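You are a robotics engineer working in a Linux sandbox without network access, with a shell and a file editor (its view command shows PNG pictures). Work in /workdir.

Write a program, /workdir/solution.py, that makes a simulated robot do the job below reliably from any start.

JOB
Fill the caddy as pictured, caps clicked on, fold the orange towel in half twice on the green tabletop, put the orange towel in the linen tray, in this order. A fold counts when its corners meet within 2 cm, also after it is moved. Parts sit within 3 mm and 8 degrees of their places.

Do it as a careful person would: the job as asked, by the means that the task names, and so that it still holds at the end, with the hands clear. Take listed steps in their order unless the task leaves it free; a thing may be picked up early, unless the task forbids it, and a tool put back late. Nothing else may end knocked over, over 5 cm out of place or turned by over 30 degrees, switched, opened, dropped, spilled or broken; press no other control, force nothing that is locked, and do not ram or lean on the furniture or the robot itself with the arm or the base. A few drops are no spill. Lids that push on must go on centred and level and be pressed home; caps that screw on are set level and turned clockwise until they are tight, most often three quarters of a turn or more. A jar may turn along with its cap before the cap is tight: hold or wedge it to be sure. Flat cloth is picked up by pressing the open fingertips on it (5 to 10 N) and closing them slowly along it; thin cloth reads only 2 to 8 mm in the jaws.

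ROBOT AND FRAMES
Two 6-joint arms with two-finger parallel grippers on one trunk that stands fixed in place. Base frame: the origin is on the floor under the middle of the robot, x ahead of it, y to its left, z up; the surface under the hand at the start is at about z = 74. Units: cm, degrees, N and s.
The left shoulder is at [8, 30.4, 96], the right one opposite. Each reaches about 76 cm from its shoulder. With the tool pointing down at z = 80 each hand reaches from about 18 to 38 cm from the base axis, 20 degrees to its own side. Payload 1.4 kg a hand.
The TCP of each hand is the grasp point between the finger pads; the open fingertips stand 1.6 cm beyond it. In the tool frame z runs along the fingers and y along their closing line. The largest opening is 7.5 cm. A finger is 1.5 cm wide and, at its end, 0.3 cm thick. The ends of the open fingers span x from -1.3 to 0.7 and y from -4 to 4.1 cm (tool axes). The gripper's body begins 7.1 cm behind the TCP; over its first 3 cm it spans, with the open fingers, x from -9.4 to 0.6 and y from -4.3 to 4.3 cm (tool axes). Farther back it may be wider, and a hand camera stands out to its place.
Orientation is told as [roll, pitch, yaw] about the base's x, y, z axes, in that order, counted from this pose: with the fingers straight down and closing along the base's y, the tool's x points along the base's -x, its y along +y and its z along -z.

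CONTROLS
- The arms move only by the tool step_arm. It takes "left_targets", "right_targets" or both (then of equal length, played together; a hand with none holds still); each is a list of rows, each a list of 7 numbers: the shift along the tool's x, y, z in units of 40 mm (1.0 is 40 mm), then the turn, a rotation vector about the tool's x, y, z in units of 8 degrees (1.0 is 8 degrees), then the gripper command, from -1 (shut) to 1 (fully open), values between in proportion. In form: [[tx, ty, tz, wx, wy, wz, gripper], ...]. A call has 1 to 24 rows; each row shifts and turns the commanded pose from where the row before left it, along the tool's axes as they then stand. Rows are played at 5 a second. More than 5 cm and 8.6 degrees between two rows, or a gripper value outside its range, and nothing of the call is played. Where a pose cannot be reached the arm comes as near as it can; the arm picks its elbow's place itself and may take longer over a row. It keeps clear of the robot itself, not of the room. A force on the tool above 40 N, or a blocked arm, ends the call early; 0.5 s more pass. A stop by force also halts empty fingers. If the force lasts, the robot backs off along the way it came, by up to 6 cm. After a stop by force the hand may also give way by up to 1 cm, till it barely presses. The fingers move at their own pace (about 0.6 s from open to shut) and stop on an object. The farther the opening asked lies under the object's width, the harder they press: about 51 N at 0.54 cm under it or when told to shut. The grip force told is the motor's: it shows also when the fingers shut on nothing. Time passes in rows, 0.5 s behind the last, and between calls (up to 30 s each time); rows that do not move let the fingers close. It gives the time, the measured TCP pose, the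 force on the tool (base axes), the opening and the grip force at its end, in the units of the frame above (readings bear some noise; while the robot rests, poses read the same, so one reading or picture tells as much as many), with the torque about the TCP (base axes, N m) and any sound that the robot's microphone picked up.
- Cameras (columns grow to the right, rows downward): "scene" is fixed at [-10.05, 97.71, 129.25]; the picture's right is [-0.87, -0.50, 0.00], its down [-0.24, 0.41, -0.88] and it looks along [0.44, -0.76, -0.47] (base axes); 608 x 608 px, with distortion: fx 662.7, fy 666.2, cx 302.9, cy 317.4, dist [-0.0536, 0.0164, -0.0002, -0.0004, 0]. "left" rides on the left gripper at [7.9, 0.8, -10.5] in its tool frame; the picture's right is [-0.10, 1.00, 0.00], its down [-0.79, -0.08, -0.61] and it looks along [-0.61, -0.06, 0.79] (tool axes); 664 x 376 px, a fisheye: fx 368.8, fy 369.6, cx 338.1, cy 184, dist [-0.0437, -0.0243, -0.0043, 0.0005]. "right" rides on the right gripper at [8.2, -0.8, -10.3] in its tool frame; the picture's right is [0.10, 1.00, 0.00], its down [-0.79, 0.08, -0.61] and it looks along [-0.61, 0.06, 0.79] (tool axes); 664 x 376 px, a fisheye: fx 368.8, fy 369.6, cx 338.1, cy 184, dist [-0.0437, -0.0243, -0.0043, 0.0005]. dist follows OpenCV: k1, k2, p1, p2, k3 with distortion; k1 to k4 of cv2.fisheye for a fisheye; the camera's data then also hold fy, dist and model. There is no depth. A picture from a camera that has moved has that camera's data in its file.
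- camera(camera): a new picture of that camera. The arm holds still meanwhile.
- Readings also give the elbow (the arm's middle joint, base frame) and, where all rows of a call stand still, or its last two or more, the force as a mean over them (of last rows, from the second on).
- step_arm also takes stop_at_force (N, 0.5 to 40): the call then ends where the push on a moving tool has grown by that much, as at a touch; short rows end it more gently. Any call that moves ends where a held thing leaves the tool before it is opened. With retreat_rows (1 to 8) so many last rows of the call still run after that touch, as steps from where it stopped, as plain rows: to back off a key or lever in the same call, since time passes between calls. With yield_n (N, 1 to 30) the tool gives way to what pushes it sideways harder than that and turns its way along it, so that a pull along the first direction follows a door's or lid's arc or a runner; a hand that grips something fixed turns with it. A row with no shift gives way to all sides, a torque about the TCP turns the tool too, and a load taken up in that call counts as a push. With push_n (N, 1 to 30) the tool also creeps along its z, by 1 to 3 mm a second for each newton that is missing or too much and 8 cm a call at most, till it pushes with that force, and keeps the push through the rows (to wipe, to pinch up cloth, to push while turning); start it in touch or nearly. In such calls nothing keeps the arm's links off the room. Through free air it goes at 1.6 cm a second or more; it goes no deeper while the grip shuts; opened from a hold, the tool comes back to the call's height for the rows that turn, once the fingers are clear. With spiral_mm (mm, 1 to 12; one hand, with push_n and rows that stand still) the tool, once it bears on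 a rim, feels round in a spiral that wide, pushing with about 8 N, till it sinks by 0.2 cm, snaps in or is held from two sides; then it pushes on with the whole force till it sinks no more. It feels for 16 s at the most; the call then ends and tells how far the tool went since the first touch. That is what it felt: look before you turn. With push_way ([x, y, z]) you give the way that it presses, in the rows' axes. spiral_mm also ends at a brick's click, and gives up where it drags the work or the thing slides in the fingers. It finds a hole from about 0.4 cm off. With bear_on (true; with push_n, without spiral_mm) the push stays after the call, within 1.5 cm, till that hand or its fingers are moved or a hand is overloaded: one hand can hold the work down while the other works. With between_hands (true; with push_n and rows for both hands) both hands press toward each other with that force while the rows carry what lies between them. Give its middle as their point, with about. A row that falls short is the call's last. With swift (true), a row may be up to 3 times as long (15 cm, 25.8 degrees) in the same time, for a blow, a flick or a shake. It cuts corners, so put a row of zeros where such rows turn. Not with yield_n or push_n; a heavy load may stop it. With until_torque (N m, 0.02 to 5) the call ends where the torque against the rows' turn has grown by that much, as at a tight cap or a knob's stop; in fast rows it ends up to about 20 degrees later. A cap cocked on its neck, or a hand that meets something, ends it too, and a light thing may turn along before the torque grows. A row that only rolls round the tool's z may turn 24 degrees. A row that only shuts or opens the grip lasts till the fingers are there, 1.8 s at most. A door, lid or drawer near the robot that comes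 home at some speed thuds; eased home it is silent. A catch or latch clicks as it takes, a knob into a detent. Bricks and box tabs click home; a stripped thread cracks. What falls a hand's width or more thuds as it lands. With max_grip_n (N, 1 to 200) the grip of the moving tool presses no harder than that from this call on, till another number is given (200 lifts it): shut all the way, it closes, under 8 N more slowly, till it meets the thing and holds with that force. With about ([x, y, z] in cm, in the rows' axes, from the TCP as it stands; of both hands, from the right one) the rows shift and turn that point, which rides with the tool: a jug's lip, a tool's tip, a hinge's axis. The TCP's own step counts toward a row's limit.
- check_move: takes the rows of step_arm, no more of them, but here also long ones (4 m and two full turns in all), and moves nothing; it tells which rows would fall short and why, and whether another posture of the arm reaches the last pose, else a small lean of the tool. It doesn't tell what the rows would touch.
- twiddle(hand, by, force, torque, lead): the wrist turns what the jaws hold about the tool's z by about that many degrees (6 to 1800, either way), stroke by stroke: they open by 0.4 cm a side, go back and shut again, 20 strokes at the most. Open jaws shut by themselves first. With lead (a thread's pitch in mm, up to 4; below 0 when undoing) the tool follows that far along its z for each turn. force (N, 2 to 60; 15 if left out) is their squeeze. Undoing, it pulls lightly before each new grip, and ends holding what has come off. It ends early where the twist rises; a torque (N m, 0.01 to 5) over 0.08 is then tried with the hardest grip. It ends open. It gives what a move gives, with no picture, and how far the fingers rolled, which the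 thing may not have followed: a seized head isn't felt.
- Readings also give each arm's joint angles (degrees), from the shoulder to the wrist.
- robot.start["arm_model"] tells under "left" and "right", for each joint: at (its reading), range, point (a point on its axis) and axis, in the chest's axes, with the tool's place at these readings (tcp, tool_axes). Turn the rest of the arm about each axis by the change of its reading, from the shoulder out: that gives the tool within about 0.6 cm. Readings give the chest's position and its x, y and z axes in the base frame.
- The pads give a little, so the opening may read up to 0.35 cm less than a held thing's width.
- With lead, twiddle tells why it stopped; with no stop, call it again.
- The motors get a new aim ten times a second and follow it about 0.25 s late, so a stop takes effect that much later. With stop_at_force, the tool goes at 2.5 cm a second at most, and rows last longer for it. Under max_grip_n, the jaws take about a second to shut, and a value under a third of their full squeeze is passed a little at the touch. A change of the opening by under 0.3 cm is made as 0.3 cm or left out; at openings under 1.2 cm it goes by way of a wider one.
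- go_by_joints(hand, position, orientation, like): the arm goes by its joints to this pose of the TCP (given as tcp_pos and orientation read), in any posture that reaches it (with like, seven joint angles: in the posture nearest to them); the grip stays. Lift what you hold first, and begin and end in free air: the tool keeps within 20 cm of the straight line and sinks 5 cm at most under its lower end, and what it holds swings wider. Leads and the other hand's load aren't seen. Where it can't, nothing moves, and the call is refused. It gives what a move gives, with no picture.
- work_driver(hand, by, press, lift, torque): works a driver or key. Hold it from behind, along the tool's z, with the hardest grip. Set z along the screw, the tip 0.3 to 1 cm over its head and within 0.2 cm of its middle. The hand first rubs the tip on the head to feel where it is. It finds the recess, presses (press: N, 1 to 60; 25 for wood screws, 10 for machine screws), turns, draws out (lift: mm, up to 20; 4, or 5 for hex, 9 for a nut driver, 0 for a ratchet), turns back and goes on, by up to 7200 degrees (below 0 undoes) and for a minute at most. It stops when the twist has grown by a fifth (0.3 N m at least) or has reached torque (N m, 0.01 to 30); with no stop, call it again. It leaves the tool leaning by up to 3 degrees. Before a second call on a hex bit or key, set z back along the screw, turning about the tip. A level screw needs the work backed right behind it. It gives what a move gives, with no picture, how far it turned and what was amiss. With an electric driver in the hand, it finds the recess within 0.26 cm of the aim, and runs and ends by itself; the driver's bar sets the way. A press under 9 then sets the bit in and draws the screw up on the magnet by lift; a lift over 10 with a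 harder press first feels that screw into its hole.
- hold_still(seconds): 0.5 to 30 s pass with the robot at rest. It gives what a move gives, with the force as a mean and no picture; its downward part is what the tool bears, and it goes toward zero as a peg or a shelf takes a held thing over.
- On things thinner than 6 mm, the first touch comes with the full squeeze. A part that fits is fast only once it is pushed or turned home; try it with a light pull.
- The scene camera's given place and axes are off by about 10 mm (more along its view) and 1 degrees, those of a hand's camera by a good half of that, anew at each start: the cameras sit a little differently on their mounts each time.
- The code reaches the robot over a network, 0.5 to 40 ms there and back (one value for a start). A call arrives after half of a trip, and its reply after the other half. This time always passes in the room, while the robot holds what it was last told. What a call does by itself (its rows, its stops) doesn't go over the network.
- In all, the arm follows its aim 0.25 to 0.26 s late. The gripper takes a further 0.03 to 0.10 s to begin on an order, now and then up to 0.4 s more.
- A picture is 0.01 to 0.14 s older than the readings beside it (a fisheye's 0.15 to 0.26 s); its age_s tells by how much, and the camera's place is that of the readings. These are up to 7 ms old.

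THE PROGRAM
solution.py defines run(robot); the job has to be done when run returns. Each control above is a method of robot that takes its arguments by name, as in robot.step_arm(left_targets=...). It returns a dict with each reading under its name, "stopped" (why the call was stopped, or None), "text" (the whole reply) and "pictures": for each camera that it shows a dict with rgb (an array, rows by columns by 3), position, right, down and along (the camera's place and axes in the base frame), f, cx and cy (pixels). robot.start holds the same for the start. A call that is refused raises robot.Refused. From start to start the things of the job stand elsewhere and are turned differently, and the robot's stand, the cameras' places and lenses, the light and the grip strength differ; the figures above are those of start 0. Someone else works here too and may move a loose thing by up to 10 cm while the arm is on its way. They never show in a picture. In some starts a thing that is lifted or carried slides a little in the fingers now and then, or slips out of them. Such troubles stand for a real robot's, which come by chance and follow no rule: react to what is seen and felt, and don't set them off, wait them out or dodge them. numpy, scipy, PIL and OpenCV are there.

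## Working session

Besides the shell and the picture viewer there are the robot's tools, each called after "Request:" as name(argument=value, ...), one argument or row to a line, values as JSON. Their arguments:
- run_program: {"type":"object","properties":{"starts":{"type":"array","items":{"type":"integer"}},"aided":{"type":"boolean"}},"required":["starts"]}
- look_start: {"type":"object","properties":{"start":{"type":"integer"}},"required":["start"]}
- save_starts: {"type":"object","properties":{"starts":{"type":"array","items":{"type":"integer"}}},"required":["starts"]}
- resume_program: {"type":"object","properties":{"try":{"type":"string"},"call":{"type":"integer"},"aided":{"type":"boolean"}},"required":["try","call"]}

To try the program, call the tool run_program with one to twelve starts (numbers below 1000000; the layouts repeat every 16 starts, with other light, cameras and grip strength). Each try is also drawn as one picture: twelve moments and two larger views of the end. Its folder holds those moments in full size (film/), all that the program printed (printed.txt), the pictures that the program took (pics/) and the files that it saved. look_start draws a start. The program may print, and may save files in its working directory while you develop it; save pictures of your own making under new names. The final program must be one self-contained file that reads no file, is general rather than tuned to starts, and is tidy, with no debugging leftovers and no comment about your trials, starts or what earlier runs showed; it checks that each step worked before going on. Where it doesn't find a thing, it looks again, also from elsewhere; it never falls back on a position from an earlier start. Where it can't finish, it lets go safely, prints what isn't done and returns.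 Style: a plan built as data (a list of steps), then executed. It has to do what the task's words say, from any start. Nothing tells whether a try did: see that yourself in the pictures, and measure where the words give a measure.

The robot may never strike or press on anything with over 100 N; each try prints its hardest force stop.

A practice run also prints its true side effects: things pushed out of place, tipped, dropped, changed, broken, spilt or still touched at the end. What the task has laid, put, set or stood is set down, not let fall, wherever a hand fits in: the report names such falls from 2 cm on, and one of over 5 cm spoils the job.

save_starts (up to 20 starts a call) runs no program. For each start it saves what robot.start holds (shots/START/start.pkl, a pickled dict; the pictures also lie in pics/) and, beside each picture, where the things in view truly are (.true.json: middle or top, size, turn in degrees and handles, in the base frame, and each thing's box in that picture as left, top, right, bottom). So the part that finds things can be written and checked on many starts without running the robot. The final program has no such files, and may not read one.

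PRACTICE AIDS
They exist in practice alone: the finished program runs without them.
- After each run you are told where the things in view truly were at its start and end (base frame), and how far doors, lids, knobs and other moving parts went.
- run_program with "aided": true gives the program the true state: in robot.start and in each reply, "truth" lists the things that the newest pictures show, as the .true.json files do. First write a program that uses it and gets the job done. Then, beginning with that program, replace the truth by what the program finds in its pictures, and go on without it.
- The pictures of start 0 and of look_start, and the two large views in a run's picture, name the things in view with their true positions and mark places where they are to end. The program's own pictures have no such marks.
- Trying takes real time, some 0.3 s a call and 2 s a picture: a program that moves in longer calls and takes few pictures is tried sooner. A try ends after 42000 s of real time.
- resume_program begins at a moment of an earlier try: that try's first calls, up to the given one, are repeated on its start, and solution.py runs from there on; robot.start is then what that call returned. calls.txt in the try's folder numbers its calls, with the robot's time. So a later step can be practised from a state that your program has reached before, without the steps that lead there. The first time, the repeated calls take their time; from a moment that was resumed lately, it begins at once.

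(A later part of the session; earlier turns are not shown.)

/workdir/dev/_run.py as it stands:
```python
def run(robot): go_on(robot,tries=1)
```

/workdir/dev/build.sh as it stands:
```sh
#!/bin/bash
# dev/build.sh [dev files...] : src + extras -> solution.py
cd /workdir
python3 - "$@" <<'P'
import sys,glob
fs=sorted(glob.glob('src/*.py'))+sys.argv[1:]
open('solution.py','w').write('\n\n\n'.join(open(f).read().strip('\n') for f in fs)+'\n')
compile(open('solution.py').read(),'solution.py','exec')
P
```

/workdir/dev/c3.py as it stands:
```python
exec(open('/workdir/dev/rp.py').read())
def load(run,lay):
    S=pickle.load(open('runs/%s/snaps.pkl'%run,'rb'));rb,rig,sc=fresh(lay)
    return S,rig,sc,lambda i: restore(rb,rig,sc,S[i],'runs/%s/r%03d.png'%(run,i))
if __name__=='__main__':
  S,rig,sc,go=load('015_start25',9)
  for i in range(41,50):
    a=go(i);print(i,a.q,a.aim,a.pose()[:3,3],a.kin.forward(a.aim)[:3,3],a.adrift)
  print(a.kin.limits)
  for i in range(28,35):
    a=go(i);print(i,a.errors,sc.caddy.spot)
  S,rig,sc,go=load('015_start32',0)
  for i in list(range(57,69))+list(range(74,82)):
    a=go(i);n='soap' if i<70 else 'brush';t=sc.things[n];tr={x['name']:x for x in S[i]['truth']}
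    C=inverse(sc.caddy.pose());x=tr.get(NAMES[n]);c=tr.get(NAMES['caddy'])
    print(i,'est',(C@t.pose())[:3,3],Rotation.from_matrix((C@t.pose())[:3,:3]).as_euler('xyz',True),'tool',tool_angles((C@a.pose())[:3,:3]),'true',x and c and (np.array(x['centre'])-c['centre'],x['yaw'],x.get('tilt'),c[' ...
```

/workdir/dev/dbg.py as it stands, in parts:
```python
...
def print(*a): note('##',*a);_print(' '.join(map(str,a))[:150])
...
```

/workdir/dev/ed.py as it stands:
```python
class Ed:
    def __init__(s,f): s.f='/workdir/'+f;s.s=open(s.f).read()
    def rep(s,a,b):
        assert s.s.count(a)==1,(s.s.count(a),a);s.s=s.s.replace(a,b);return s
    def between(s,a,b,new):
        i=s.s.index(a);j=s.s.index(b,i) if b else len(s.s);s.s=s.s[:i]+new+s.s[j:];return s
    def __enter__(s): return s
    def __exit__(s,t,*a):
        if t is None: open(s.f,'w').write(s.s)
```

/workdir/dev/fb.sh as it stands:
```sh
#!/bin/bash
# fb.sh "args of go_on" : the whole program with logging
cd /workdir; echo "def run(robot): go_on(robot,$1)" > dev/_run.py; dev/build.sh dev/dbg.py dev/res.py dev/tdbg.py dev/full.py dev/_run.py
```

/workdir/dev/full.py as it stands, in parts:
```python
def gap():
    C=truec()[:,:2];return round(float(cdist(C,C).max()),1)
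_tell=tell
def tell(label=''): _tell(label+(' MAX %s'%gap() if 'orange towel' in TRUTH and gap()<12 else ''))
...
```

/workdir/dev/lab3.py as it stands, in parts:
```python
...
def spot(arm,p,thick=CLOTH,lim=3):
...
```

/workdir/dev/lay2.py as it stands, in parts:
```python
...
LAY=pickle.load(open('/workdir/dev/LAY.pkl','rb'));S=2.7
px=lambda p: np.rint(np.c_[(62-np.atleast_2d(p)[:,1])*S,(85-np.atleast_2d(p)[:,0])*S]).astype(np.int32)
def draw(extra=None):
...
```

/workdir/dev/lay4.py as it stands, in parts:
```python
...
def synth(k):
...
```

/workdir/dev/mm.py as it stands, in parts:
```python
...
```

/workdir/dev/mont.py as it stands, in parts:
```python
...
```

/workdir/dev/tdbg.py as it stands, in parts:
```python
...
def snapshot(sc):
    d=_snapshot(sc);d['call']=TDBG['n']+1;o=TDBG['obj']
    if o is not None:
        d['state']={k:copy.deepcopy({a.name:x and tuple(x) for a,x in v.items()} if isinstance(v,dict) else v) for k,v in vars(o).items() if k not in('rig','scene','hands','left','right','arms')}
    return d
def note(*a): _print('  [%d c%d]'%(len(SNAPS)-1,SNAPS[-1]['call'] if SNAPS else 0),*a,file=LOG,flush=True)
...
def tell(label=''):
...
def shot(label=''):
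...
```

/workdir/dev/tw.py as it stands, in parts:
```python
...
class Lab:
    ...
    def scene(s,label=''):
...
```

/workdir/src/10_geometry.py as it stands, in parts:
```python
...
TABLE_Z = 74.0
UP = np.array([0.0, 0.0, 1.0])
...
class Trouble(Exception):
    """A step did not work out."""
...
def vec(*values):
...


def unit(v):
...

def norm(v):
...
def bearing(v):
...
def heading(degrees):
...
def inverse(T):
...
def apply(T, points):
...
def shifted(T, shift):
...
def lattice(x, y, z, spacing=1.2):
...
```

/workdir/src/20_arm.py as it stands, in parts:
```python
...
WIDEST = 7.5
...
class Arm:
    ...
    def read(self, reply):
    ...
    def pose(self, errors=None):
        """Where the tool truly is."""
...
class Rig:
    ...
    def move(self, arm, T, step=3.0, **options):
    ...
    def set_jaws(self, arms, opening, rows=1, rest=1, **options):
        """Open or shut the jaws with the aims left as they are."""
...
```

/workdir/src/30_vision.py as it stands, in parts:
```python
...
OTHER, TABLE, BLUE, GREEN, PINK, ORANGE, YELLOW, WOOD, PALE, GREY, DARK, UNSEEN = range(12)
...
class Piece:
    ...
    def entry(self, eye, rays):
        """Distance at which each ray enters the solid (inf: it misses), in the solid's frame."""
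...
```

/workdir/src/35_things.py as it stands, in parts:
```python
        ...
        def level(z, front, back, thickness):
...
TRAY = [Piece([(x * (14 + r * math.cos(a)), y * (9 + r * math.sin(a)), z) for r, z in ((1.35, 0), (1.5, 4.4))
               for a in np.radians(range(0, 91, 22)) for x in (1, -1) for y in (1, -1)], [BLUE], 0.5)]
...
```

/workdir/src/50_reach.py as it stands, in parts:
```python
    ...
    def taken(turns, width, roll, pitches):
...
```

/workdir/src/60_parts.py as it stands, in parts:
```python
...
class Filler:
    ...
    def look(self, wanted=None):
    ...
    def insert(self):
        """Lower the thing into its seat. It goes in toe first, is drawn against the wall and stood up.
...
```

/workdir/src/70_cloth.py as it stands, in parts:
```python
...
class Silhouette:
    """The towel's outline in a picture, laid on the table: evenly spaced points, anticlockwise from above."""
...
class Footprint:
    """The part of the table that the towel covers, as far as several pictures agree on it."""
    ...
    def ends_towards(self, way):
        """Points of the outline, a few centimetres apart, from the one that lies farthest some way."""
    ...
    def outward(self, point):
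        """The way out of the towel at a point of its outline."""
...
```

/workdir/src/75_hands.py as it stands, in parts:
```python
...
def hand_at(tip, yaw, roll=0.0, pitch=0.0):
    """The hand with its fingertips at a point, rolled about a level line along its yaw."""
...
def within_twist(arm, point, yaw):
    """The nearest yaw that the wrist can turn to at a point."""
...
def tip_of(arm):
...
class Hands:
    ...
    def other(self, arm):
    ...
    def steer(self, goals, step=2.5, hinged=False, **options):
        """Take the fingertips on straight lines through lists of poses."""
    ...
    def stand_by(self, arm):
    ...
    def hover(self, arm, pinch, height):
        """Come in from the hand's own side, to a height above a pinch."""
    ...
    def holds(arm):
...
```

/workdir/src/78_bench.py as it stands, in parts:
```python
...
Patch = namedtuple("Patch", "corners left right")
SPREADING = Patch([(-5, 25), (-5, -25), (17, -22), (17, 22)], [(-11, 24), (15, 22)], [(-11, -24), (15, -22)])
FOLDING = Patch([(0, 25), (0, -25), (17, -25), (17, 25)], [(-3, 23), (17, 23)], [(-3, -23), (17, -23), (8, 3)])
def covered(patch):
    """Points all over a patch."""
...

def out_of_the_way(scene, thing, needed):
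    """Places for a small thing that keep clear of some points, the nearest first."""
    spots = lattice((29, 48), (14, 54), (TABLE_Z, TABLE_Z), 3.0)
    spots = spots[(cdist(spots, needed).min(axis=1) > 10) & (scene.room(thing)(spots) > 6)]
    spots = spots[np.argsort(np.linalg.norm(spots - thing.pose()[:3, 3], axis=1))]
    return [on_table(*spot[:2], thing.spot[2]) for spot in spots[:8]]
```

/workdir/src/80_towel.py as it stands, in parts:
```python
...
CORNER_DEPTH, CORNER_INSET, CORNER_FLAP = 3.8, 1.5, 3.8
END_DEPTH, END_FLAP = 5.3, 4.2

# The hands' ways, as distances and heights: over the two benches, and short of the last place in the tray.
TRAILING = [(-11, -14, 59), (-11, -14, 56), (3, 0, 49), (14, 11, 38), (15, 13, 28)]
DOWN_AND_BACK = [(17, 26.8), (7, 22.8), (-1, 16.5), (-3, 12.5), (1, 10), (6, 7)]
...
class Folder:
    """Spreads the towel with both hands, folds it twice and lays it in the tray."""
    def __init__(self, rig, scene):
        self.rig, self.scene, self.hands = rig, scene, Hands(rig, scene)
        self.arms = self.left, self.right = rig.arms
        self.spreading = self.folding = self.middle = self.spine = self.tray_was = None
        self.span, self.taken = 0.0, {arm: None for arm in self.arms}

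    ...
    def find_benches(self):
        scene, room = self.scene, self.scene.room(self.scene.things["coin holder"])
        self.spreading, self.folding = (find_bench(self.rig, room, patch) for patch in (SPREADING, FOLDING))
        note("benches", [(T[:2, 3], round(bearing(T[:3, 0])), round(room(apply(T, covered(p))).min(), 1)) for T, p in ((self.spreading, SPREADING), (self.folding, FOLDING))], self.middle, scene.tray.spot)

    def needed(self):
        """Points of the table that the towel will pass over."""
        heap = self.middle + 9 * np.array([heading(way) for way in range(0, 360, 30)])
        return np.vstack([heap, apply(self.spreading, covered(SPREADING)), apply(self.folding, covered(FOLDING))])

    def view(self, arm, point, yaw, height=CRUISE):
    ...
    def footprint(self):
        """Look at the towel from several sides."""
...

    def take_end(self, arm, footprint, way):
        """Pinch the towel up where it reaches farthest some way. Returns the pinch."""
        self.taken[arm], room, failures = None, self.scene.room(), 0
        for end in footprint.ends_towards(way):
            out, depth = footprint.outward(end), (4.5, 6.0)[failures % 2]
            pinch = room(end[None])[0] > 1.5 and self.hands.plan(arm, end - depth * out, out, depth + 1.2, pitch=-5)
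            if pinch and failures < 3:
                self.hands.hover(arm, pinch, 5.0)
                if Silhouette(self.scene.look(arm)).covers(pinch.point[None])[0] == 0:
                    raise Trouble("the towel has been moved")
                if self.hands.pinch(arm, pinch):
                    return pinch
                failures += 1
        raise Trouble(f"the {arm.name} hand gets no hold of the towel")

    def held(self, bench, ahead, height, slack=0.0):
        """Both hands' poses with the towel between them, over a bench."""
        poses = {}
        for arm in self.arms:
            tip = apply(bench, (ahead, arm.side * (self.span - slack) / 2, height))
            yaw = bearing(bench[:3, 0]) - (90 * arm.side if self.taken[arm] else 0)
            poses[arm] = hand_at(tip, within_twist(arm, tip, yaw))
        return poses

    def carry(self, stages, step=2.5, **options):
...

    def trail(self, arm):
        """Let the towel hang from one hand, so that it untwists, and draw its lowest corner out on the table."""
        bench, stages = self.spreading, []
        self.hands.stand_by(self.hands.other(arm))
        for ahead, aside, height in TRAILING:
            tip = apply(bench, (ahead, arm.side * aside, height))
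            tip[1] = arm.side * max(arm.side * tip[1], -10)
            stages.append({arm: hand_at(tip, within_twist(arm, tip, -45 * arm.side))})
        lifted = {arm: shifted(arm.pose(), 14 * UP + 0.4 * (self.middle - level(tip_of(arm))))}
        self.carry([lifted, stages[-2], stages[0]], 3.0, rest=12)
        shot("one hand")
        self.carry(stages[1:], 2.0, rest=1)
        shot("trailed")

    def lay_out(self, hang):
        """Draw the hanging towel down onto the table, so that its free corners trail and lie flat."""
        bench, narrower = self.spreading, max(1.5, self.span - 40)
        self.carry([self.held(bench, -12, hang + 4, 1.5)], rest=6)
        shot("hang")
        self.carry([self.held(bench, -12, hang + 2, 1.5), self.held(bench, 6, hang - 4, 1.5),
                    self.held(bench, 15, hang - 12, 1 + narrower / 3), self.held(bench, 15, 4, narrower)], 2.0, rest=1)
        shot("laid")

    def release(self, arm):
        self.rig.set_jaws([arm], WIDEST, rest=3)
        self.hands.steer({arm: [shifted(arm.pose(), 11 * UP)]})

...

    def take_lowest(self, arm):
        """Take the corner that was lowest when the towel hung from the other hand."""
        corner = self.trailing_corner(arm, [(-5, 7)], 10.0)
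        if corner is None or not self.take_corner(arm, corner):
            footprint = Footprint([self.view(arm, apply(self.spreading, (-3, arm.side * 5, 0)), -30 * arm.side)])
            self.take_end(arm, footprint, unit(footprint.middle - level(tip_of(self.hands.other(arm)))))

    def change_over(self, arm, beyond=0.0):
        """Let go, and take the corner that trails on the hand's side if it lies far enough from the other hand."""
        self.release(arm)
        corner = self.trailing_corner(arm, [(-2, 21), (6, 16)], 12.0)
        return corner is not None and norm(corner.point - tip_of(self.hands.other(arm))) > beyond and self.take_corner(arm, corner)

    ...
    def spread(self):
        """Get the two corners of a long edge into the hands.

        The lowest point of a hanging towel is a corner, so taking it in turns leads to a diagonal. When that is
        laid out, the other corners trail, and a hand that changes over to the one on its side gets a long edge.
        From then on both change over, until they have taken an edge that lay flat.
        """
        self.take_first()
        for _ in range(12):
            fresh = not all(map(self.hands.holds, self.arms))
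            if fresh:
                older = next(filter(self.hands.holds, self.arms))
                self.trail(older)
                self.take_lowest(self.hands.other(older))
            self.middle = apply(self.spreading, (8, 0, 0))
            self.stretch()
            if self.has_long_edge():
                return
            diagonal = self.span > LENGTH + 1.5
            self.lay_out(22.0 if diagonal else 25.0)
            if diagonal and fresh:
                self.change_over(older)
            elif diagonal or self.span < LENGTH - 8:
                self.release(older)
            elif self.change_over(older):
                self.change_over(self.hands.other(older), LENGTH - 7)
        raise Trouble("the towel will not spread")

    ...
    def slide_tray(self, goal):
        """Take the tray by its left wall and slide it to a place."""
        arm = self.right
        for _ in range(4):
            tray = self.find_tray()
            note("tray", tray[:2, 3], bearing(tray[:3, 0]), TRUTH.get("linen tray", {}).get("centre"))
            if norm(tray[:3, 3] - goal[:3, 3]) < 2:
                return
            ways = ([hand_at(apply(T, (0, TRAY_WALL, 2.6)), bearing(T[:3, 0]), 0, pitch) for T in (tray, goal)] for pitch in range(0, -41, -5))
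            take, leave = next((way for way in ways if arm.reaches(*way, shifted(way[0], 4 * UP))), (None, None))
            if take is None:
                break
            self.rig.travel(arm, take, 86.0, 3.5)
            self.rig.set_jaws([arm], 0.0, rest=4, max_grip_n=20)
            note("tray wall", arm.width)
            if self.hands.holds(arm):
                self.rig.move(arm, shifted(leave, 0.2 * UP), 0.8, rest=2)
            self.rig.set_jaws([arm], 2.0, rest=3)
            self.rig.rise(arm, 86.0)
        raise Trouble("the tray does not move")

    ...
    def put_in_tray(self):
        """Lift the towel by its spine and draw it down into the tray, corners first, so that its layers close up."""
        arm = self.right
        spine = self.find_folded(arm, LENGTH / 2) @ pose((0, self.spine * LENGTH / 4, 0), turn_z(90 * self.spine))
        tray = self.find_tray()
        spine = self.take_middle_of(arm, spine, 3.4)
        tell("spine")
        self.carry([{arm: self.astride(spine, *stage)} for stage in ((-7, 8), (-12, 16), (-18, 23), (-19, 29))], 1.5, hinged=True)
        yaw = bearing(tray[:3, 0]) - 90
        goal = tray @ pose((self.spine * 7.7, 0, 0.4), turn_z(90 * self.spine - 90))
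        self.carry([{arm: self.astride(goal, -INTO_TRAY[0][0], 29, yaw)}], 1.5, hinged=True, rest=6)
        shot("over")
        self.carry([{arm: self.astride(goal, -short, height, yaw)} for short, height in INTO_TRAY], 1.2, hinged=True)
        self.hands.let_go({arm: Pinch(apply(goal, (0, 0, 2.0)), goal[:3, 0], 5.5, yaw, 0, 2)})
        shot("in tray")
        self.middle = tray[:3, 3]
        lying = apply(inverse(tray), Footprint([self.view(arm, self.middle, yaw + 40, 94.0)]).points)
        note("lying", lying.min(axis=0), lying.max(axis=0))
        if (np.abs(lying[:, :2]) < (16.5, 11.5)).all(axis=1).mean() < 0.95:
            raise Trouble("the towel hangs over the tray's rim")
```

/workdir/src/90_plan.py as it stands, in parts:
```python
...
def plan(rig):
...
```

```bash
cd /workdir && python3 - <<'E'
import sys,re;sys.path.insert(0,'dev')
from ed import Ed
with Ed('src/80_towel.py') as e:
    e.rep("""            if self.hands.holds(arm):
                self.rig.move(arm, shifted(leave""","""            self.rig.move(arm, shifted(leave""")
    e.rep("""        self.middle = tray[:3, 3]
""","""        self.middle = tray[:3, 3]
        self.scene.tray.colours |= 1 << ORANGE
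""")
    e.rep("for _ in range(12):\n            fresh","for _ in range(7):\n            fresh")
E
dev/fb.sh "tries=1"
```

```text
(no output)
```

Request:
run_program(
  starts=[45,48],
  aided=true,
)

```text
start 45: the program ran to its end; ended at 699 s after 405 calls; force stops 0; side effects: none; picture: runs/072_start45/film.png
truly, at the start (base frame, cm): shampoo bottle middle [37.0, 59.0, 79.1], turned 76.0 degrees; shower gel bottle middle [47.1, 9.5, 79.1], turned -134.0 degrees; conditioner bottle middle [37.0, 51.1, 79.1], turned -163.0 degrees; tooth mug middle [36.3, 10.5, 77.5], turned -70.0 degrees; guest soap middle [37.3, 33.3, 75.1], turned -106.0 degrees; small nail brush middle [45.2, 51.9, 75.2], turned -83.0 degrees; shower coin middle [38.3, 24.5, 75.8], turned -57.0 degrees; blue bottle cap middle [26.8, 36.3, 75.0], turned -127.0 degrees; green bottle cap middle [30.0, 29.5, 75.0], turned 172.0 degrees; pink bottle cap middle [33.9, 45.2, 75.0], turned -31.0 degrees; orange towel middle [49.5, -11.0, 76.0], its own corners [[45.7, -6.5, 74.2], [60.5, -13.3, 74.3], [57.0, -21.8, 74.6], [37.1, -4.7, 74.3]], 26% lying open; green tabletop top [57.0, -1.0, 74.0], turned 90.0 degrees; kit basket top [43.4, -33.1, 74.4], turned -92.0 degrees; token holder middle [38.5, 24.6, 74.7], turned -57.0 degrees; shower caddy middle [55.0, 36.5, 75.7], turned -90.0 degrees; linen tray middle [43.4, -33.1, 76.2], turned -92.0 degrees
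truly, at the end (base frame, cm): shampoo bottle middle [58.1, 43.7, 79.9], turned 46.0 degrees; shower gel bottle middle [58.2, 37.5, 79.9], turned -102.0 degrees; conditioner bottle middle [58.2, 31.4, 79.9], turned 175.0 degrees; tooth mug middle [51.8, 44.3, 78.3], turned -42.0 degrees; guest soap middle [51.7, 38.2, 75.9], turned -89.0 degrees; small nail brush middle [51.8, 31.5, 76.1], turned -89.0 degrees; shower coin middle [58.4, 26.9, 76.1], turned -89.0 degrees; blue bottle cap middle [58.1, 43.7, 84.9], turned -180.0 degrees; green bottle cap middle [58.2, 37.5, 84.9], turned -151.0 degrees; pink bottle cap middle [58.2, 31.4, 84.9], turned -51.0 degrees; orange towel middle [44.2, 9.1, 75.7], its own corners [[34.3, 14.2, 74.5], [40.1, -5.9, 74.3], [46.5, 11.4, 74.3], [55.3, 12.3, 74.3]], 29% lying open; green tabletop top [57.0, -1.0, 74.0], turned 90.0 degrees; kit basket top [43.4, -33.3, 74.4], turned -92.0 degrees; linen tray middle [43.4, -33.3, 76.2], turned -92.0 degrees; token holder middle [38.1, 24.4, 75.0], turned -58.0 degrees; shower caddy middle [54.9, 36.5, 75.7], turned -89.0 degrees
soap: stopped in row 5 (left hand): the held thing left the tool; the commanded pose is now the measured one
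soap: it does not show where it was
spread the towel: the towel has been moved
coin holder: it does not show where it was
left: ['spread the towel', 'fold the towel once', 'fold the towel again', 'put the towel in the tray']

start 48: the program ran to its end; ended at 816 s after 477 calls; force stops 0; side effects: none; picture: runs/072_start48/film.png
truly, at the start (base frame, cm): shampoo bottle middle [19.2, 56.8, 79.1], turned -134.0 degrees; shower gel bottle middle [36.9, 20.3, 79.1], turned 151.0 degrees; conditioner bottle middle [21.8, 31.2, 79.1], turned 36.0 degrees; tooth mug middle [19.0, 41.0, 77.5], turned -3.0 degrees; guest soap middle [34.1, 50.4, 75.1], turned -88.0 degrees; small nail brush middle [27.1, 49.6, 75.2], turned 32.0 degrees; shower coin middle [28.3, 24.3, 75.8], turned -100.0 degrees; blue bottle cap middle [29.1, 12.2, 75.0], turned 49.0 degrees; green bottle cap middle [44.3, 18.5, 75.0], turned 83.0 degrees; pink bottle cap middle [27.5, 37.0, 75.0], turned 96.0 degrees; orange towel middle [40.3, -12.3, 76.0], its own corners [[39.9, -6.4, 74.2], [48.2, -20.5, 74.3], [40.5, -25.2, 75.0], [33.3, 2.5, 74.3]], 26% lying open; green tabletop top [47.0, -1.0, 74.0], turned 90.0 degrees; kit basket top [37.0, -36.2, 74.4], turned -98.0 degrees; linen tray middle [37.0, -36.2, 76.2], turned -98.0 degrees; shower caddy middle [45.0, 36.5, 75.7], turned -90.0 degrees; token holder middle [28.5, 24.2, 74.7], turned -100.0 degrees
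truly, at the end (base frame, cm): shampoo bottle middle [48.3, 43.7, 79.9], turned -163.0 degrees; shower gel bottle middle [48.3, 37.5, 79.9], turned 164.0 degrees; conditioner bottle middle [48.3, 31.3, 79.9], turned 76.0 degrees; tooth mug middle [41.9, 44.3, 78.3], turned 109.0 degrees; guest soap middle [41.8, 38.2, 75.9], turned -90.0 degrees; small nail brush middle [41.9, 31.4, 76.1], turned -90.0 degrees; shower coin middle [48.4, 26.7, 76.1], turned -90.0 degrees; blue bottle cap middle [48.3, 43.7, 84.9], turned 109.0 degrees; green bottle cap middle [48.3, 37.5, 84.9], turned 112.0 degrees; pink bottle cap middle [48.3, 31.3, 84.9], turned 85.0 degrees; orange towel middle [42.1, -18.7, 76.5], its own corners [[39.9, -16.3, 74.2], [34.0, -15.9, 74.9], [28.3, -18.4, 74.3], [51.1, -12.9, 74.3]], 22% lying open; green tabletop top [47.0, -1.0, 74.0], turned 90.0 degrees; kit basket top [37.3, -36.8, 74.4], turned -98.0 degrees; linen tray middle [37.3, -36.8, 76.2], turned -98.0 degrees; shower caddy middle [45.0, 36.5, 75.7], turned -90.0 degrees; token holder middle [28.4, 24.4, 74.7], turned -100.0 degrees
mug: it does not show where it was
spread the towel: the left hand gets no hold of the towel
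left: ['spread the towel', 'fold the towel once', 'fold the towel again', 'put the towel in the tray']
```

```bash
cd /workdir; cat > dev/tl.sh <<'E'
#!/bin/bash
# tl.sh RUNNO [width] [from]: the towel part of the logs
for f in /workdir/runs/$1*/log.txt; do echo "== $f"; sed 's/array//g;s/np.float64//g;s/  */ /g' $f | awk "/${3:-STEP find the towel|resumed}/{p=1} p" | cut -c1-${2:-200}; done
E
chmod +x dev/tl.sh; dev/tl.sh 072
```

```text
== /workdir/runs/072_start45/log.txt
 [93 c273] STEP find the towel
 [103 c294] benches [(([38., 3.]), -10, (1.2)), (([27., 8.]), 0, (4.9))] [ 50.61 -10.97 74. ] [ 42.54 -33.15 -2.95]
 [103 c294] STEP slide the tray aside
 [105 c299] tray [ 42.59 -33.11] -2.9484631072971155 [43.4, -33.1, 76.2]
 [105 c299] tray wall 0.3
 [106 c306] tray [ 42.73 -42.27] -3.2345297544291474 [43.5, -42.2, 76.2]
 [107 c308] benches [(([35., -1.]), 0, (4.3)), (([27., 0.]), 0, (5.4))] [ 50.61 -10.97 74. ] [ 42.74 -42.27 -3.23]
 [107 c308] STEP stand the coin holder aside
 [110 c314] took 2.92 [6.49 3.49 0.43] [ 0.24 -5.14 32.53] [ 0. -5. 0.34] [ 0.01 -0.12 -0.19]
 [113 c325] STEP spread the towel
 [117 c335] corners left [38. -3.] [([39.1, -1.4], 98, 0.71, -70), ([36.1, -5.4], 110, 0.89, -8)]
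 [118 c337] corners left [39.08 -1.39] [([38.9, -1.4], 103, 0.95, -81)]
 [118 c337] pinched left [41.7 -4.53] -119 0 0.52
 [118 c337] s0 one hand 20.2 -4.4 108.1 | 27.2 -14.5 83.3 | 18.4 -10.0 94.1 | 23.6 -12.3 134.2 sides 27.7 14.6 40.5 27.5 open 0.12 L 24.0 -9.4 133.1 0.48 R 28.4 -41.9 97.5 7.47
 [118 c337] s1 trailed 45.4 8.9 79.8 | 40.1 -5.9 74.3 | 46.8 11.3 74.3 | 50.0 9.6 100.1 sides 16.7 18.5 26.1 20.8 open 0.21 L 49.8 11.8 101.9 0.48 R 28.4 -41.9 97.5 7.47
 [119 c349] corners right [30. -8.] [([40.0, -5.4], 84, 0.79, -10)]
 [121 c353] ## spread the towel: the towel has been moved
 [121 c353] take_end:2130 < take_lowest:2226 < spread:2266 < attempt:2480
 [121 c353] STEP put the tray back
 [122 c359] tray [ 42.85 -42.21] -3.228078795986036 [43.5, -42.2, 76.2]
 [122 c359] tray wall 0.3
 [123 c366] tray [ 42.81 -33.39] -2.6108036779694146 [43.4, -33.3, 76.2]
 [123 c366] STEP put the coin holder back
 [126 c373] took 0.96 [4.16 6.74 0.43] [ 0.22 -5.06 33.71] [ 0. -5. 0.38] [ 0.07 -0.09 -0.05]
 [130 c385] ## coin holder: it does not show where it was
 [133 c392] took 0.93 [3.51 3.9 0.76] [ 0.16 9.74 34.53] [-0. 10. 0.48] [-0.04 0.04 0.11]
 [136 c404] STEP take the hands away
 [136 c404] ## left: ['spread the towel', 'fold the towel once', 'fold the towel again', 'put the towel in the tray']
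== /workdir/runs/072_start48/log.txt
 [92 c275] STEP find the towel
 [102 c296] benches [(([38., 0.]), 0, (0.8)), (([32., 0.]), -5, (0.4))] [ 40.68 -14.71 74. ] [ 35.2 -36.85 -9.74]
 [102 c296] STEP slide the tray aside
 [104 c301] tray [ 35.28 -36.75] -9.56660006598561 [37.0, -36.2, 76.2]
 [104 c301] tray wall 0.28
 [105 c308] tray [ 35.1 -45.72] -9.95259956301274 [37.1, -45.2, 76.2]
 [106 c310] benches [(([36., -4.]), 0, (4.9)), (([33., -5.]), 0, (4.6))] [ 40.68 -14.71 74. ] [ 35.1 -45.72 -9.95]
 [106 c310] STEP stand the coin holder aside
 [109 c316] took 0.9 [2.41 3.72 0.25] [ -0.22 5.08 -10.36] [-0. 5. -0.66] [-0.16 0.05 0.07]
 [112 c326] STEP spread the towel
 [116 c336] corners left [32. 2.5] [([31.3, 1.5], 90, 0.26, -54)]
 [117 c338] corners left [31.34 1.53] [([31.5, 1.5], 101, 0.34, -58)]
 [117 c338] pinched left [34.63 -1.13] -109 0 0.29
 [117 c338] s0 one hand MAX 11.1 24.3 -6.4 106.4 | 28.2 -10.3 79.8 | 29.6 -16.2 91.3 | 24.9 -7.2 131.3 sides 27.2 13.0 41.3 24.9 open 0.12 L 25.2 -9.9 132.3 0.28 R 28.4 -42.0 97.5 7.48
 [117 c338] s1 trailed 48.3 11.7 75.8 | 36.8 -8.1 74.4 | 47.7 -5.9 75.0 | 50.5 11.2 103.4 sides 22.9 11.1 33.3 27.7 open 0.27 L 51.0 8.7 101.9 0.28 R 28.4 -42.0 97.5 7.48
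 [118 c350] corners right [ 31. -11.] [([35.6, -8.2], 95, 0.35, 56), ([33.0, -1.4], 110, 0.88, -8)]
 [119 c352] corners right [35.56 -8.18] [([34.5, -7.9], 93, 0.2, 57)]
 [119 c352] pinched right [37.85 -5.58] 103 0 0.48
 [119 c352] span 52.83778798869267 51.40708906774615
 [119 c352] s2 hang 25.4 9.5 76.7 | 26.2 -29.5 100.2 | 28.8 -24.9 93.7 | 25.5 23.5 102.6 sides 45.5 8.4 49.3 29.4 open 0.24 L 23.9 21.0 100.2 0.28 R 24.3 -28.8 100.0 0.46
 [119 c352] s3 laid 37.0 8.6 74.3 | 53.0 -25.1 77.8 | 59.4 -24.8 74.3 | 53.1 18.7 80.8 sides 37.5 7.3 44.4 20.1 open 0.37 L 51.4 15.7 78.3 0.28 R 51.1 -24.0 77.9 0.46
 [119 c352] NEAR left -1.0903940326358084 [51.34 15.83 79.97]
 [120 c373] corners left [34. 17.] [([35.1, 7.6], 90, 0.24, -11)]
 [121 c375] corners left [35.15 7.6 ] [([35.0, 7.6], 90, 0.13, -11)]
 [121 c375] pinched left [38.96 8.52] -56 0 0.39
 [121 c375] span 44.786061711771616 43.35134806194532
 [121 c375] s4 hang 25.6 18.1 104.5 | 25.8 -25.7 103.4 | 30.3 -27.5 99.7 | 27.9 14.3 76.6 sides 43.8 6.1 47.8 28.3 open 0.19 L 24.0 17.1 102.9 0.39 R 24.0 -25.1 103.3 0.46
 [121 c375] s5 laid 52.8 17.3 79.8 | 53.0 -25.2 78.1 | 56.7 -28.6 76.8 | 34.1 13.8 74.3 sides 42.5 5.2 48.1 19.8 open 0.45 L 51.0 15.9 78.1 0.39 R 51.2 -24.2 78.2 0.45
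 [121 c375] NEAR left -0.8981513899988912 [50.84 16. 79.64]
 [122 c393] corners left [34. 17.] [([32.4, 12.8], 89, 0.22, -22)]
 [123 c395] corners left [32.39 12.85] [([32.2, 12.8], 89, 0.14, -22)]
 [123 c395] pinched left [36.32 12.93] -67 0 0.43
 [124 c403] corners right [ 34. -25.] []
 [125 c405] corners right [ 42. -20.] []
 [125 c405] s6 one hand 21.8 -6.4 108.2 | 33.3 -14.6 80.4 | 26.0 -20.6 91.1 | 26.1 -9.3 130.8 sides 31.2 14.3 41.3 23.2 open 0.12 L 25.2 -9.9 131.9 0.41 R 28.0 -41.9 97.5 7.5
 [125 c405] s7 trailed 47.3 14.1 78.1 | 44.8 -11.9 74.6 | 40.9 -5.4 75.1 | 51.7 10.2 101.7 sides 26.4 7.6 32.7 24.3 open 0.22 L 50.8 8.6 102.0 0.41 R 28.0 -41.9 97.5 7.5
 [126 c414] corners right [ 31. -11.] []
 [128 c418] pinched right [55.66 -1.4 ] 24 -35 0.48
 [128 c418] span 40.334416746342 38.16309452494011
 [128 c418] s8 hang 24.6 1.6 82.2 | 16.5 -22.8 90.4 | 21.3 -26.5 81.2 | 25.8 15.5 103.3 sides 27.0 11.0 47.7 25.3 open 0.18 L 24.2 13.8 103.2 0.4 R 24.2 -22.3 103.4 0.45
 [128 c418] s9 laid 45.2 2.0 74.8 | 41.9 -23.1 77.1 | 37.4 -25.2 74.3 | 53.3 15.7 78.4 sides 25.4 5.7 44.1 16.3 open 0.26 L 51.6 13.6 78.2 0.4 R 51.1 -22.2 78.3 0.45
 [128 c418] NEAR left -1.2884307206412218 [51.19 14.79 79.46]
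 [128 c418] s10 one hand 27.3 16.8 100.2 | 22.7 5.3 113.5 | 26.6 9.1 105.9 | 27.0 17.3 96.7 sides 18.2 9.3 12.3 3.5 open 0.13 L 30.1 44.3 97.6 7.5 R 25.6 9.7 132.2 0.39
 [128 c418] s11 trailed 48.8 -12.7 74.7 | 46.4 -23.0 85.4 | 51.9 -23.9 77.4 | 53.4 -12.0 74.3 sides 15.0 9.7 12.4 4.7 open 0.15 L 30.1 44.4 97.6 7.5 R 51.1 -16.9 102.0 0.35
 [129 c444] corners left [31. 3.] []
 [130 c446] ## spread the towel: the left hand gets no hold of the towel
 [130 c446] take_end:2134 < take_lowest:2226 < spread:2266 < attempt:2480
 [130 c446] STEP put the tray back
 [131 c452] tray [ 35.27 -45.72] -9.793399206367326 [37.1, -45.2, 76.2]
 [131 c452] tray wall 0.29
 [132 c459] tray [ 35.92 -37.5 ] -9.16097150465879 [37.3, -36.8, 76.2]
 [132 c459] STEP put the coin holder back
 [135 c466] took 2.95 [3.68 2.41 0.25] [ -0.16 5.47 -11.7 ] [-0. 5. -0.65] [-0.07 0.04 -0.17]
 [138 c476] STEP take the hands away
 [138 c476] ## left: ['spread the towel', 'fold the towel once', 'fold the towel again', 'put the towel in the tray']
```

```bash
cd /workdir && python3 dev/mm.py 072_start45 3 0.8 r117 r118 S0 S1 r119 r120 && cp v/m.png v/m1.png; python3 dev/mm.py 072_start48 4 0.75 r116 S0 S1 r118 r119 S2 S3 r120 S4 S5 r124 S6 r126 S8 S10 S11
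```

```text
(no output)
```

View /workdir/v/m1.png

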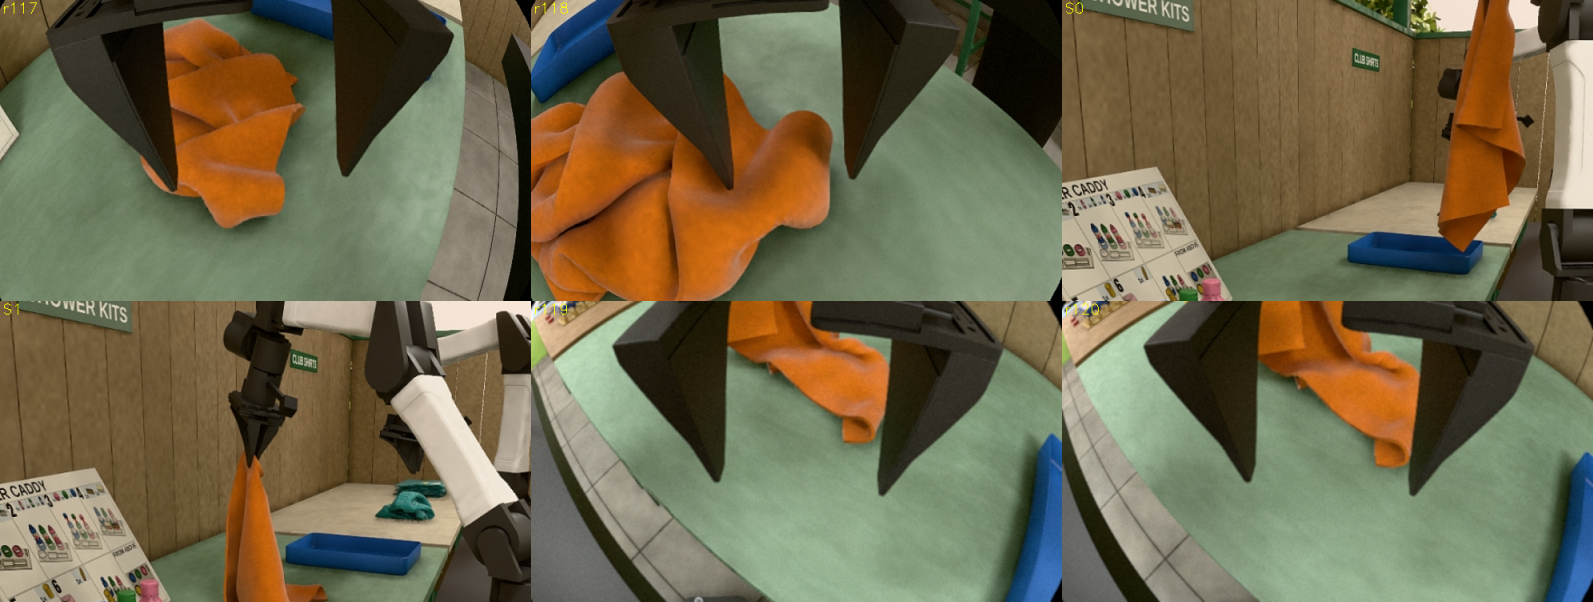

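View /workdir/v/m.png

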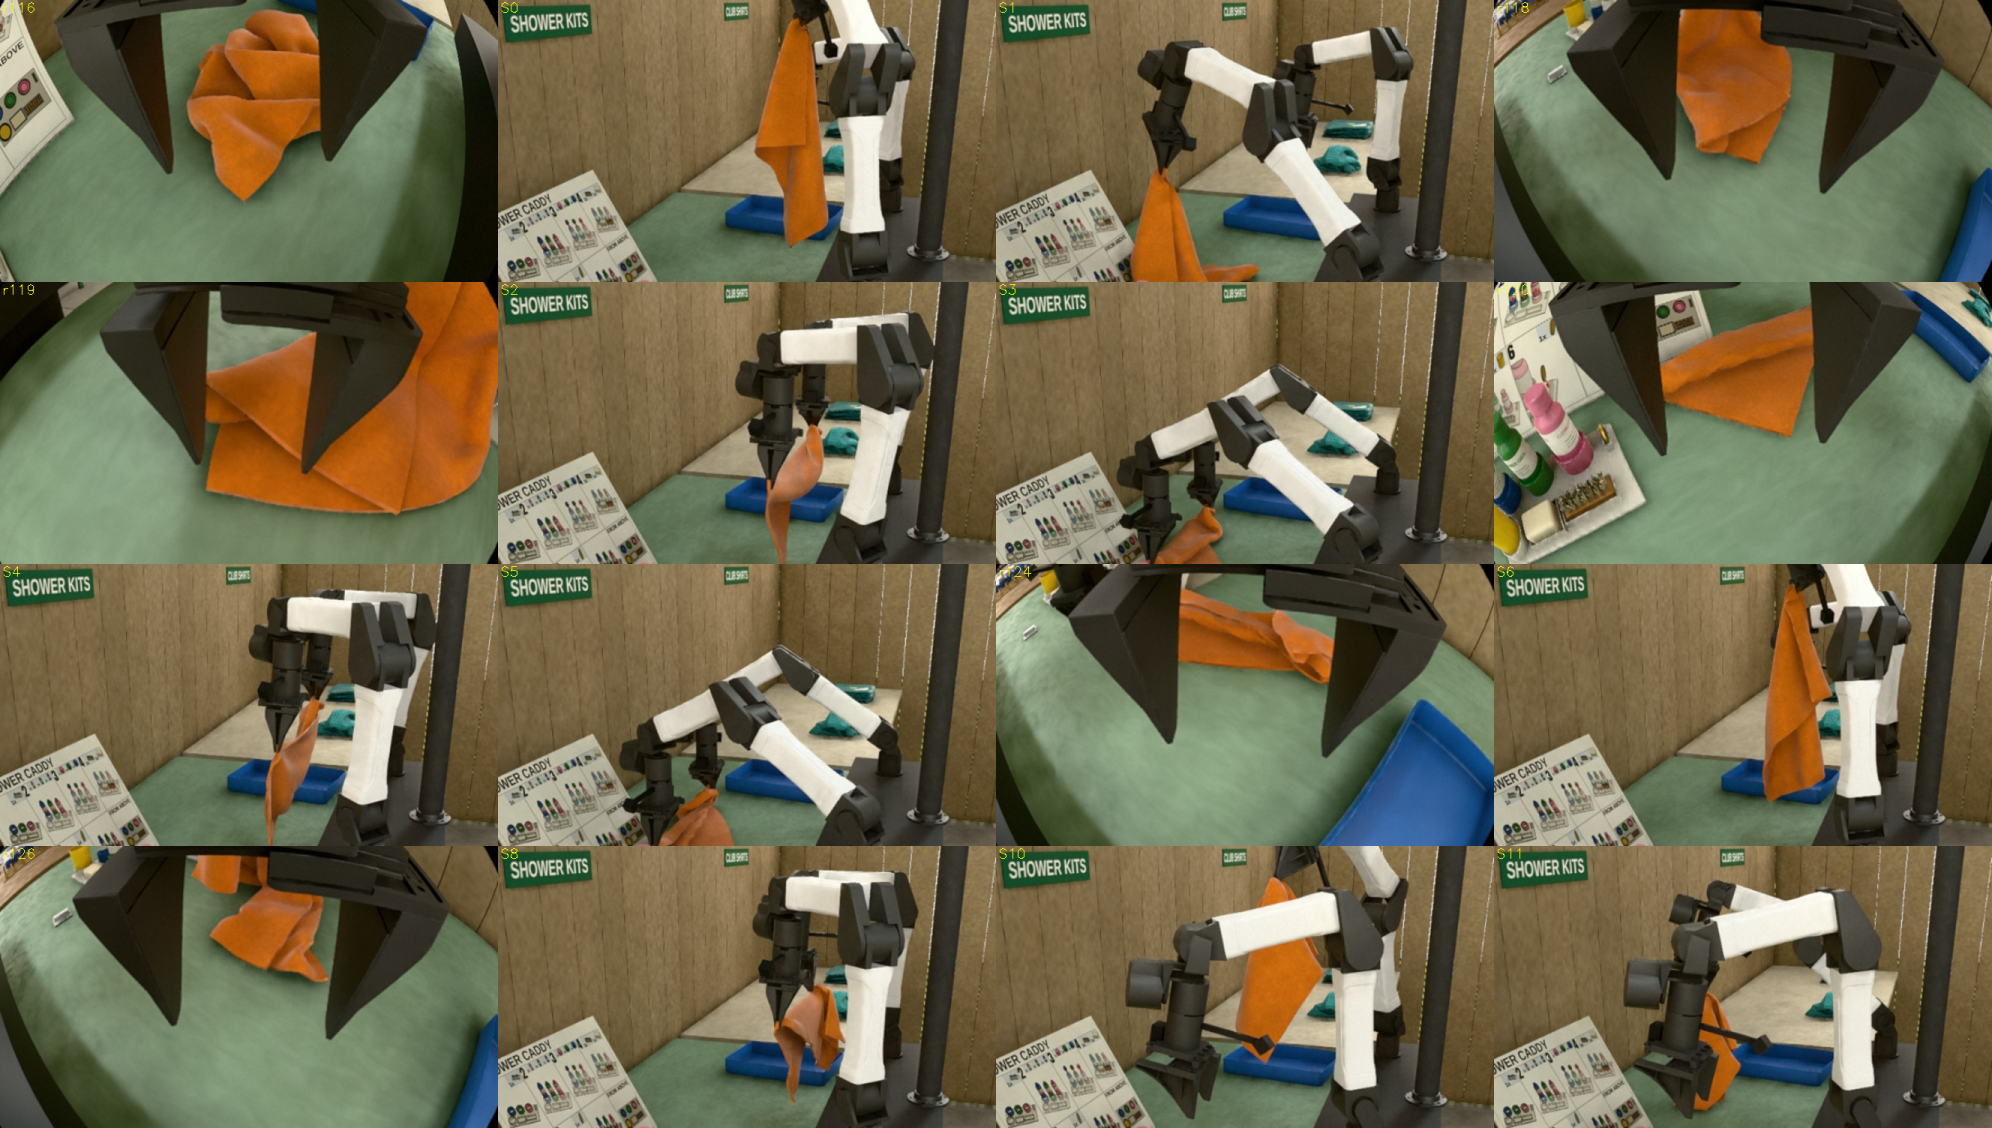

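```bash
cd /workdir
python3 - <<'E'
import sys,re;sys.path.insert(0,'dev')
from ed import Ed
with Ed('src/78_bench.py') as e:
    e.rep("(17, -22), (17, 22)]","(17, -22), (19, 22)]")
    e.rep('''def out_of_the_way(''','''def find_lane(arm, room):
    """The two ends of the longest clear way along which a hand can draw the towel over the table towards its own side."""
    found, steps = [], np.arange(0, 55, 2.0)
    for ahead, way in itertools.product(range(22, 37, 2), range(30, 101, 4)):
        points = vec(ahead, arm.side * (ahead - 44) / 2, TABLE_Z) + np.outer(steps, heading(arm.side * way))
        out = np.linalg.norm((points - arm.kin.points[0])[:, :2], axis=1)
        for count in range(18, len(steps)):
            lack = np.interp(steps[:count + 1] / steps[count], (0, 0.25, 0.55, 1), (4, 9, 9, 4)) - room(points[:count + 1])
            awkward = max(0, out[count] - 52, 22 - out[:count + 1].min())
            found.append((steps[count] - 4 * max(0, lack.max()) - 0.1 * lack.max() - 3 * awkward, points[[0, count]]))
    return max(found, key=lambda entry: entry[0])[1]


def out_of_the_way(''')
    e.rep("lattice((29, 48), (14, 54)","lattice((29, 50), (14, 62)")
s=open('src/80_towel.py').read()
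a=s.index('    def take_end(');b=s.index('    def held(')
s=s[:a]+'''    def take_tip(self, arm, tip, out):
        """Pinch up as little as will hold of a part of the towel that sticks out some way. Returns whether the hand has it."""
        self.taken[arm] = None
        for depth in TIP_DEPTHS:
            pinch = self.hands.plan(arm, tip - depth * out, out, depth + 1.2, pitch=-5)
            if pinch is None:
                break
            self.hands.hover(arm, pinch, 4.0)
            border = Silhouette(self.scene.look(arm)).border()
            border = border[np.linalg.norm(border - tip, axis=1) < 5]
            if len(border) == 0:
                raise Trouble("the towel has been moved")
            tip = border[border @ out > (border @ out).max() - 0.3].mean(axis=0)
            if self.hands.pinch(arm, self.hands.plan(arm, tip - depth * out, out, depth + 1.2, pitch=-5) or pinch):
                return True
        return False

    def take_end(self, arm, footprint, way):
        """Pinch the towel up where it reaches farthest some way."""
        room = self.scene.room()
        ends = [end for end in footprint.ends_towards(way) if room(end[None])[0] > 1.5]
        if not any(self.take_tip(arm, end, unit(footprint.outward(end) + way)) for end in ends[:8]):
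            raise Trouble(f"the {arm.name} hand gets no hold of the towel")

'''+s[b:]
a=s.index('    def trail(');b=s.index('    def lay_out(')
s=s[:a]+'''    def trail(self, arm):
        """Let the towel hang from one hand, so that it untwists, and draw it out on the table, lowest corner first."""
        (start, end), stages = self.lanes[arm.name], []
        self.hands.stand_by(self.hands.other(arm))
        for share, height in TRAILING:
            tip = start + share * (end - start) + height * UP
            stages.append({arm: hand_at(tip, within_twist(arm, tip, -45 * arm.side))})
        lifted = {arm: shifted(arm.pose(), 14 * UP + 0.4 * (self.middle - level(tip_of(arm))))}
        self.carry([lifted, *stages[:2]], 3.0, rest=12)
        shot("one hand")
        self.carry(stages[2:], 2.0, rest=1)
        self.middle = (start + end) / 2
        tell("trailed")

'''+s[b:]
a=s.index('    def take_lowest(');b=s.index('    def change_over(')
s=s[:a]+'''    def take_lowest(self, arm):
        """Take the corner that was lowest when the towel hung from the other hand."""
        start, end = self.lanes[self.hands.other(arm).name]
        seen = [self.view(arm, start + share * (end - start), -yaw * arm.side) for share, yaw in ((0.35, 50), (0.2, 20))]
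        self.take_end(arm, Footprint(seen), unit(start - end))

'''+s[b:]
s=s.replace("TRAILING = [(-11, -14, 59), (-11, -14, 56), (3, 0, 49), (14, 11, 38), (15, 13, 28)]","TRAILING = [(0.3, 38), (0, 59), (0, 54), (0.35, 45), (0.65, 31), (1, 9)]")
s=s.replace("END_DEPTH, END_FLAP = 5.3, 4.2\n","END_DEPTH, END_FLAP = 5.3, 4.2\nTIP_DEPTHS = 3.6, 4.5, 6.0\n")
s=s.replace("self.spreading = self.folding = self.middle","self.spreading = self.folding = self.lanes = self.middle")
s=s.replace('''for patch in (SPREADING, FOLDING))
''','''for patch in (SPREADING, FOLDING))
        self.lanes = {arm.name: find_lane(arm, room) for arm in self.arms}
''')
s=s.replace('''        return np.vstack([heap, apply(''','''        lanes = [np.linspace(*lane, 15) for lane in self.lanes.values()]
        return np.vstack([heap, *lanes, apply(''')
s=s.replace('''        self.rig.set_jaws([arm], WIDEST, rest=3)
        self.hands.steer({arm: [shifted(arm.pose(), 11 * UP)]})''','''        self.rig.set_jaws([arm], 5.0, rest=3)
        self.hands.steer({arm: [shifted(arm.pose(), 11 * UP)]}, opening=WIDEST)''')
open('src/80_towel.py','w').write(s)
with Ed('dev/tdbg.py') as e:
    e.rep("for a,x in v.items()} if isinstance(v,dict) else v) for k","for a,x in v.items()} if k=='taken' else v) for k")
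    e.rep("for a,x in v.items()} if isinstance(v,dict) else v)\n","for a,x in v.items()} if k=='taken' else v)\n")
E
cat > dev/lay5.py <<'E'
import sys;sys.argv=sys.argv[:1]
exec(open('/workdir/dev/lay4.py').read())
def note(*a): pass
def ready(k):
    rig,sc=synth(k);W=Folder(rig,sc);W.middle=level(lay2.LAY[k]['towel'] if 'towel' in lay2.LAY[k] else (45,-10));W.find_benches()
    if TRAY[0].gap(apply(inverse(sc.tray.pose()),W.needed())).min()<5: sc.tray.spot[1]-=9;W.find_benches();lay2.LAY[k]['tray']=tuple(sc.tray.spot)
    return rig,sc,W
if 'NODRAW' not in globals():
  best={}
  for k in range(16):
    t=time.time();rig,sc,W=ready(k);room=sc.room();h=sc.things['coin holder'];h.spot[:]=(35,20,0);best[k]=W,out_of_the_way(sc,h,W.needed())
    print(k,*[(T[:2,3],round(bearing(T[:3,0])),round(float(room(apply(T,covered(p))).min()),1)) for T,p in zip((W.spreading,W.folding),(SPREADING,FOLDING))],[round(norm(l[1]-l[0])) for l in W.lanes.values()],len(best[k][1]),round(time.time()-t,1))
  def f(k,im):
    W,sp=best[k]
    for T,p,c in zip((W.spreading,W.folding),(SPREADING,FOLDING),((200,0,200),(0,120,255))): cv2.polylines(im,[lay2.px(apply(T,np.pad(p.corners,((0,0),(0,1))))[:,:2])],True,c,1)
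    for l in W.lanes.values(): cv2.polylines(im,[lay2.px(l[:,:2])],False,(0,0,0),2)
    for T in sp[:1]: cv2.circle(im,tuple(map(int,lay2.px(T[None,:2,3])[0])),4,(0,0,255),-1)
  lay2.draw(f)
E
python3 dev/lay5.py
```

```text
0 (array([34., -6.]), 5, 2.0) (array([31., -4.]), 0, 4.7) [54, 54] 8 1.7
1 (array([35., -2.]), 0, 4.5) (array([33., -4.]), 0, 4.7) [54, 54] 8 1.6
2 (array([ 34., -13.]), 0, 5.5) (array([ 29., -14.]), 0, 4.7) [54, 54] 8 1.7
3 (array([ 34., -13.]), 0, 5.5) (array([ 30., -15.]), 0, 5.7) [54, 54] 8 1.7
4 (array([ 36., -10.]), 0, 7.5) (array([ 31., -12.]), 0, 7.5) [54, 54] 8 1.6
5 (array([36.,  0.]), 0, 7.5) (array([32., -3.]), 0, 8.0) [54, 50] 8 1.6
6 (array([ 35., -15.]), 0, 2.7) (array([ 29., -17.]), -5, 4.0) [54, 54] 8 1.6
7 (array([ 38., -11.]), 0, 4.3) (array([ 33., -12.]), 0, 4.5) [54, 52] 8 1.6
8 (array([36., -7.]), 0, 5.0) (array([28., -7.]), 0, 4.5) [54, 50] 8 1.6
9 (array([38., -7.]), 0, 4.5) (array([34., -9.]), 0, 5.5) [54, 48] 8 1.6
10 (array([39., -3.]), 0, 5.5) (array([35., -6.]), 0, 6.5) [54, 52] 8 1.6
11 (array([38., -7.]), 0, 4.5) (array([34., -9.]), 0, 5.5) [54, 54] 8 1.6
12 (array([ 35., -15.]), 0, 2.7) (array([ 29., -17.]), -5, 4.0) [54, 54] 8 1.6
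13 (array([35., -1.]), 0, 4.2) (array([28., -1.]), 0, 4.2) [54, 46] 8 1.6
14 (array([34., -9.]), 5, 2.1) (array([28., -7.]), 0, 7.7) [54, 54] 8 1.6
15 (array([ 35., -10.]), 0, 4.5) (array([29., -9.]), 0, 4.7) [54, 54] 8 0.9
```

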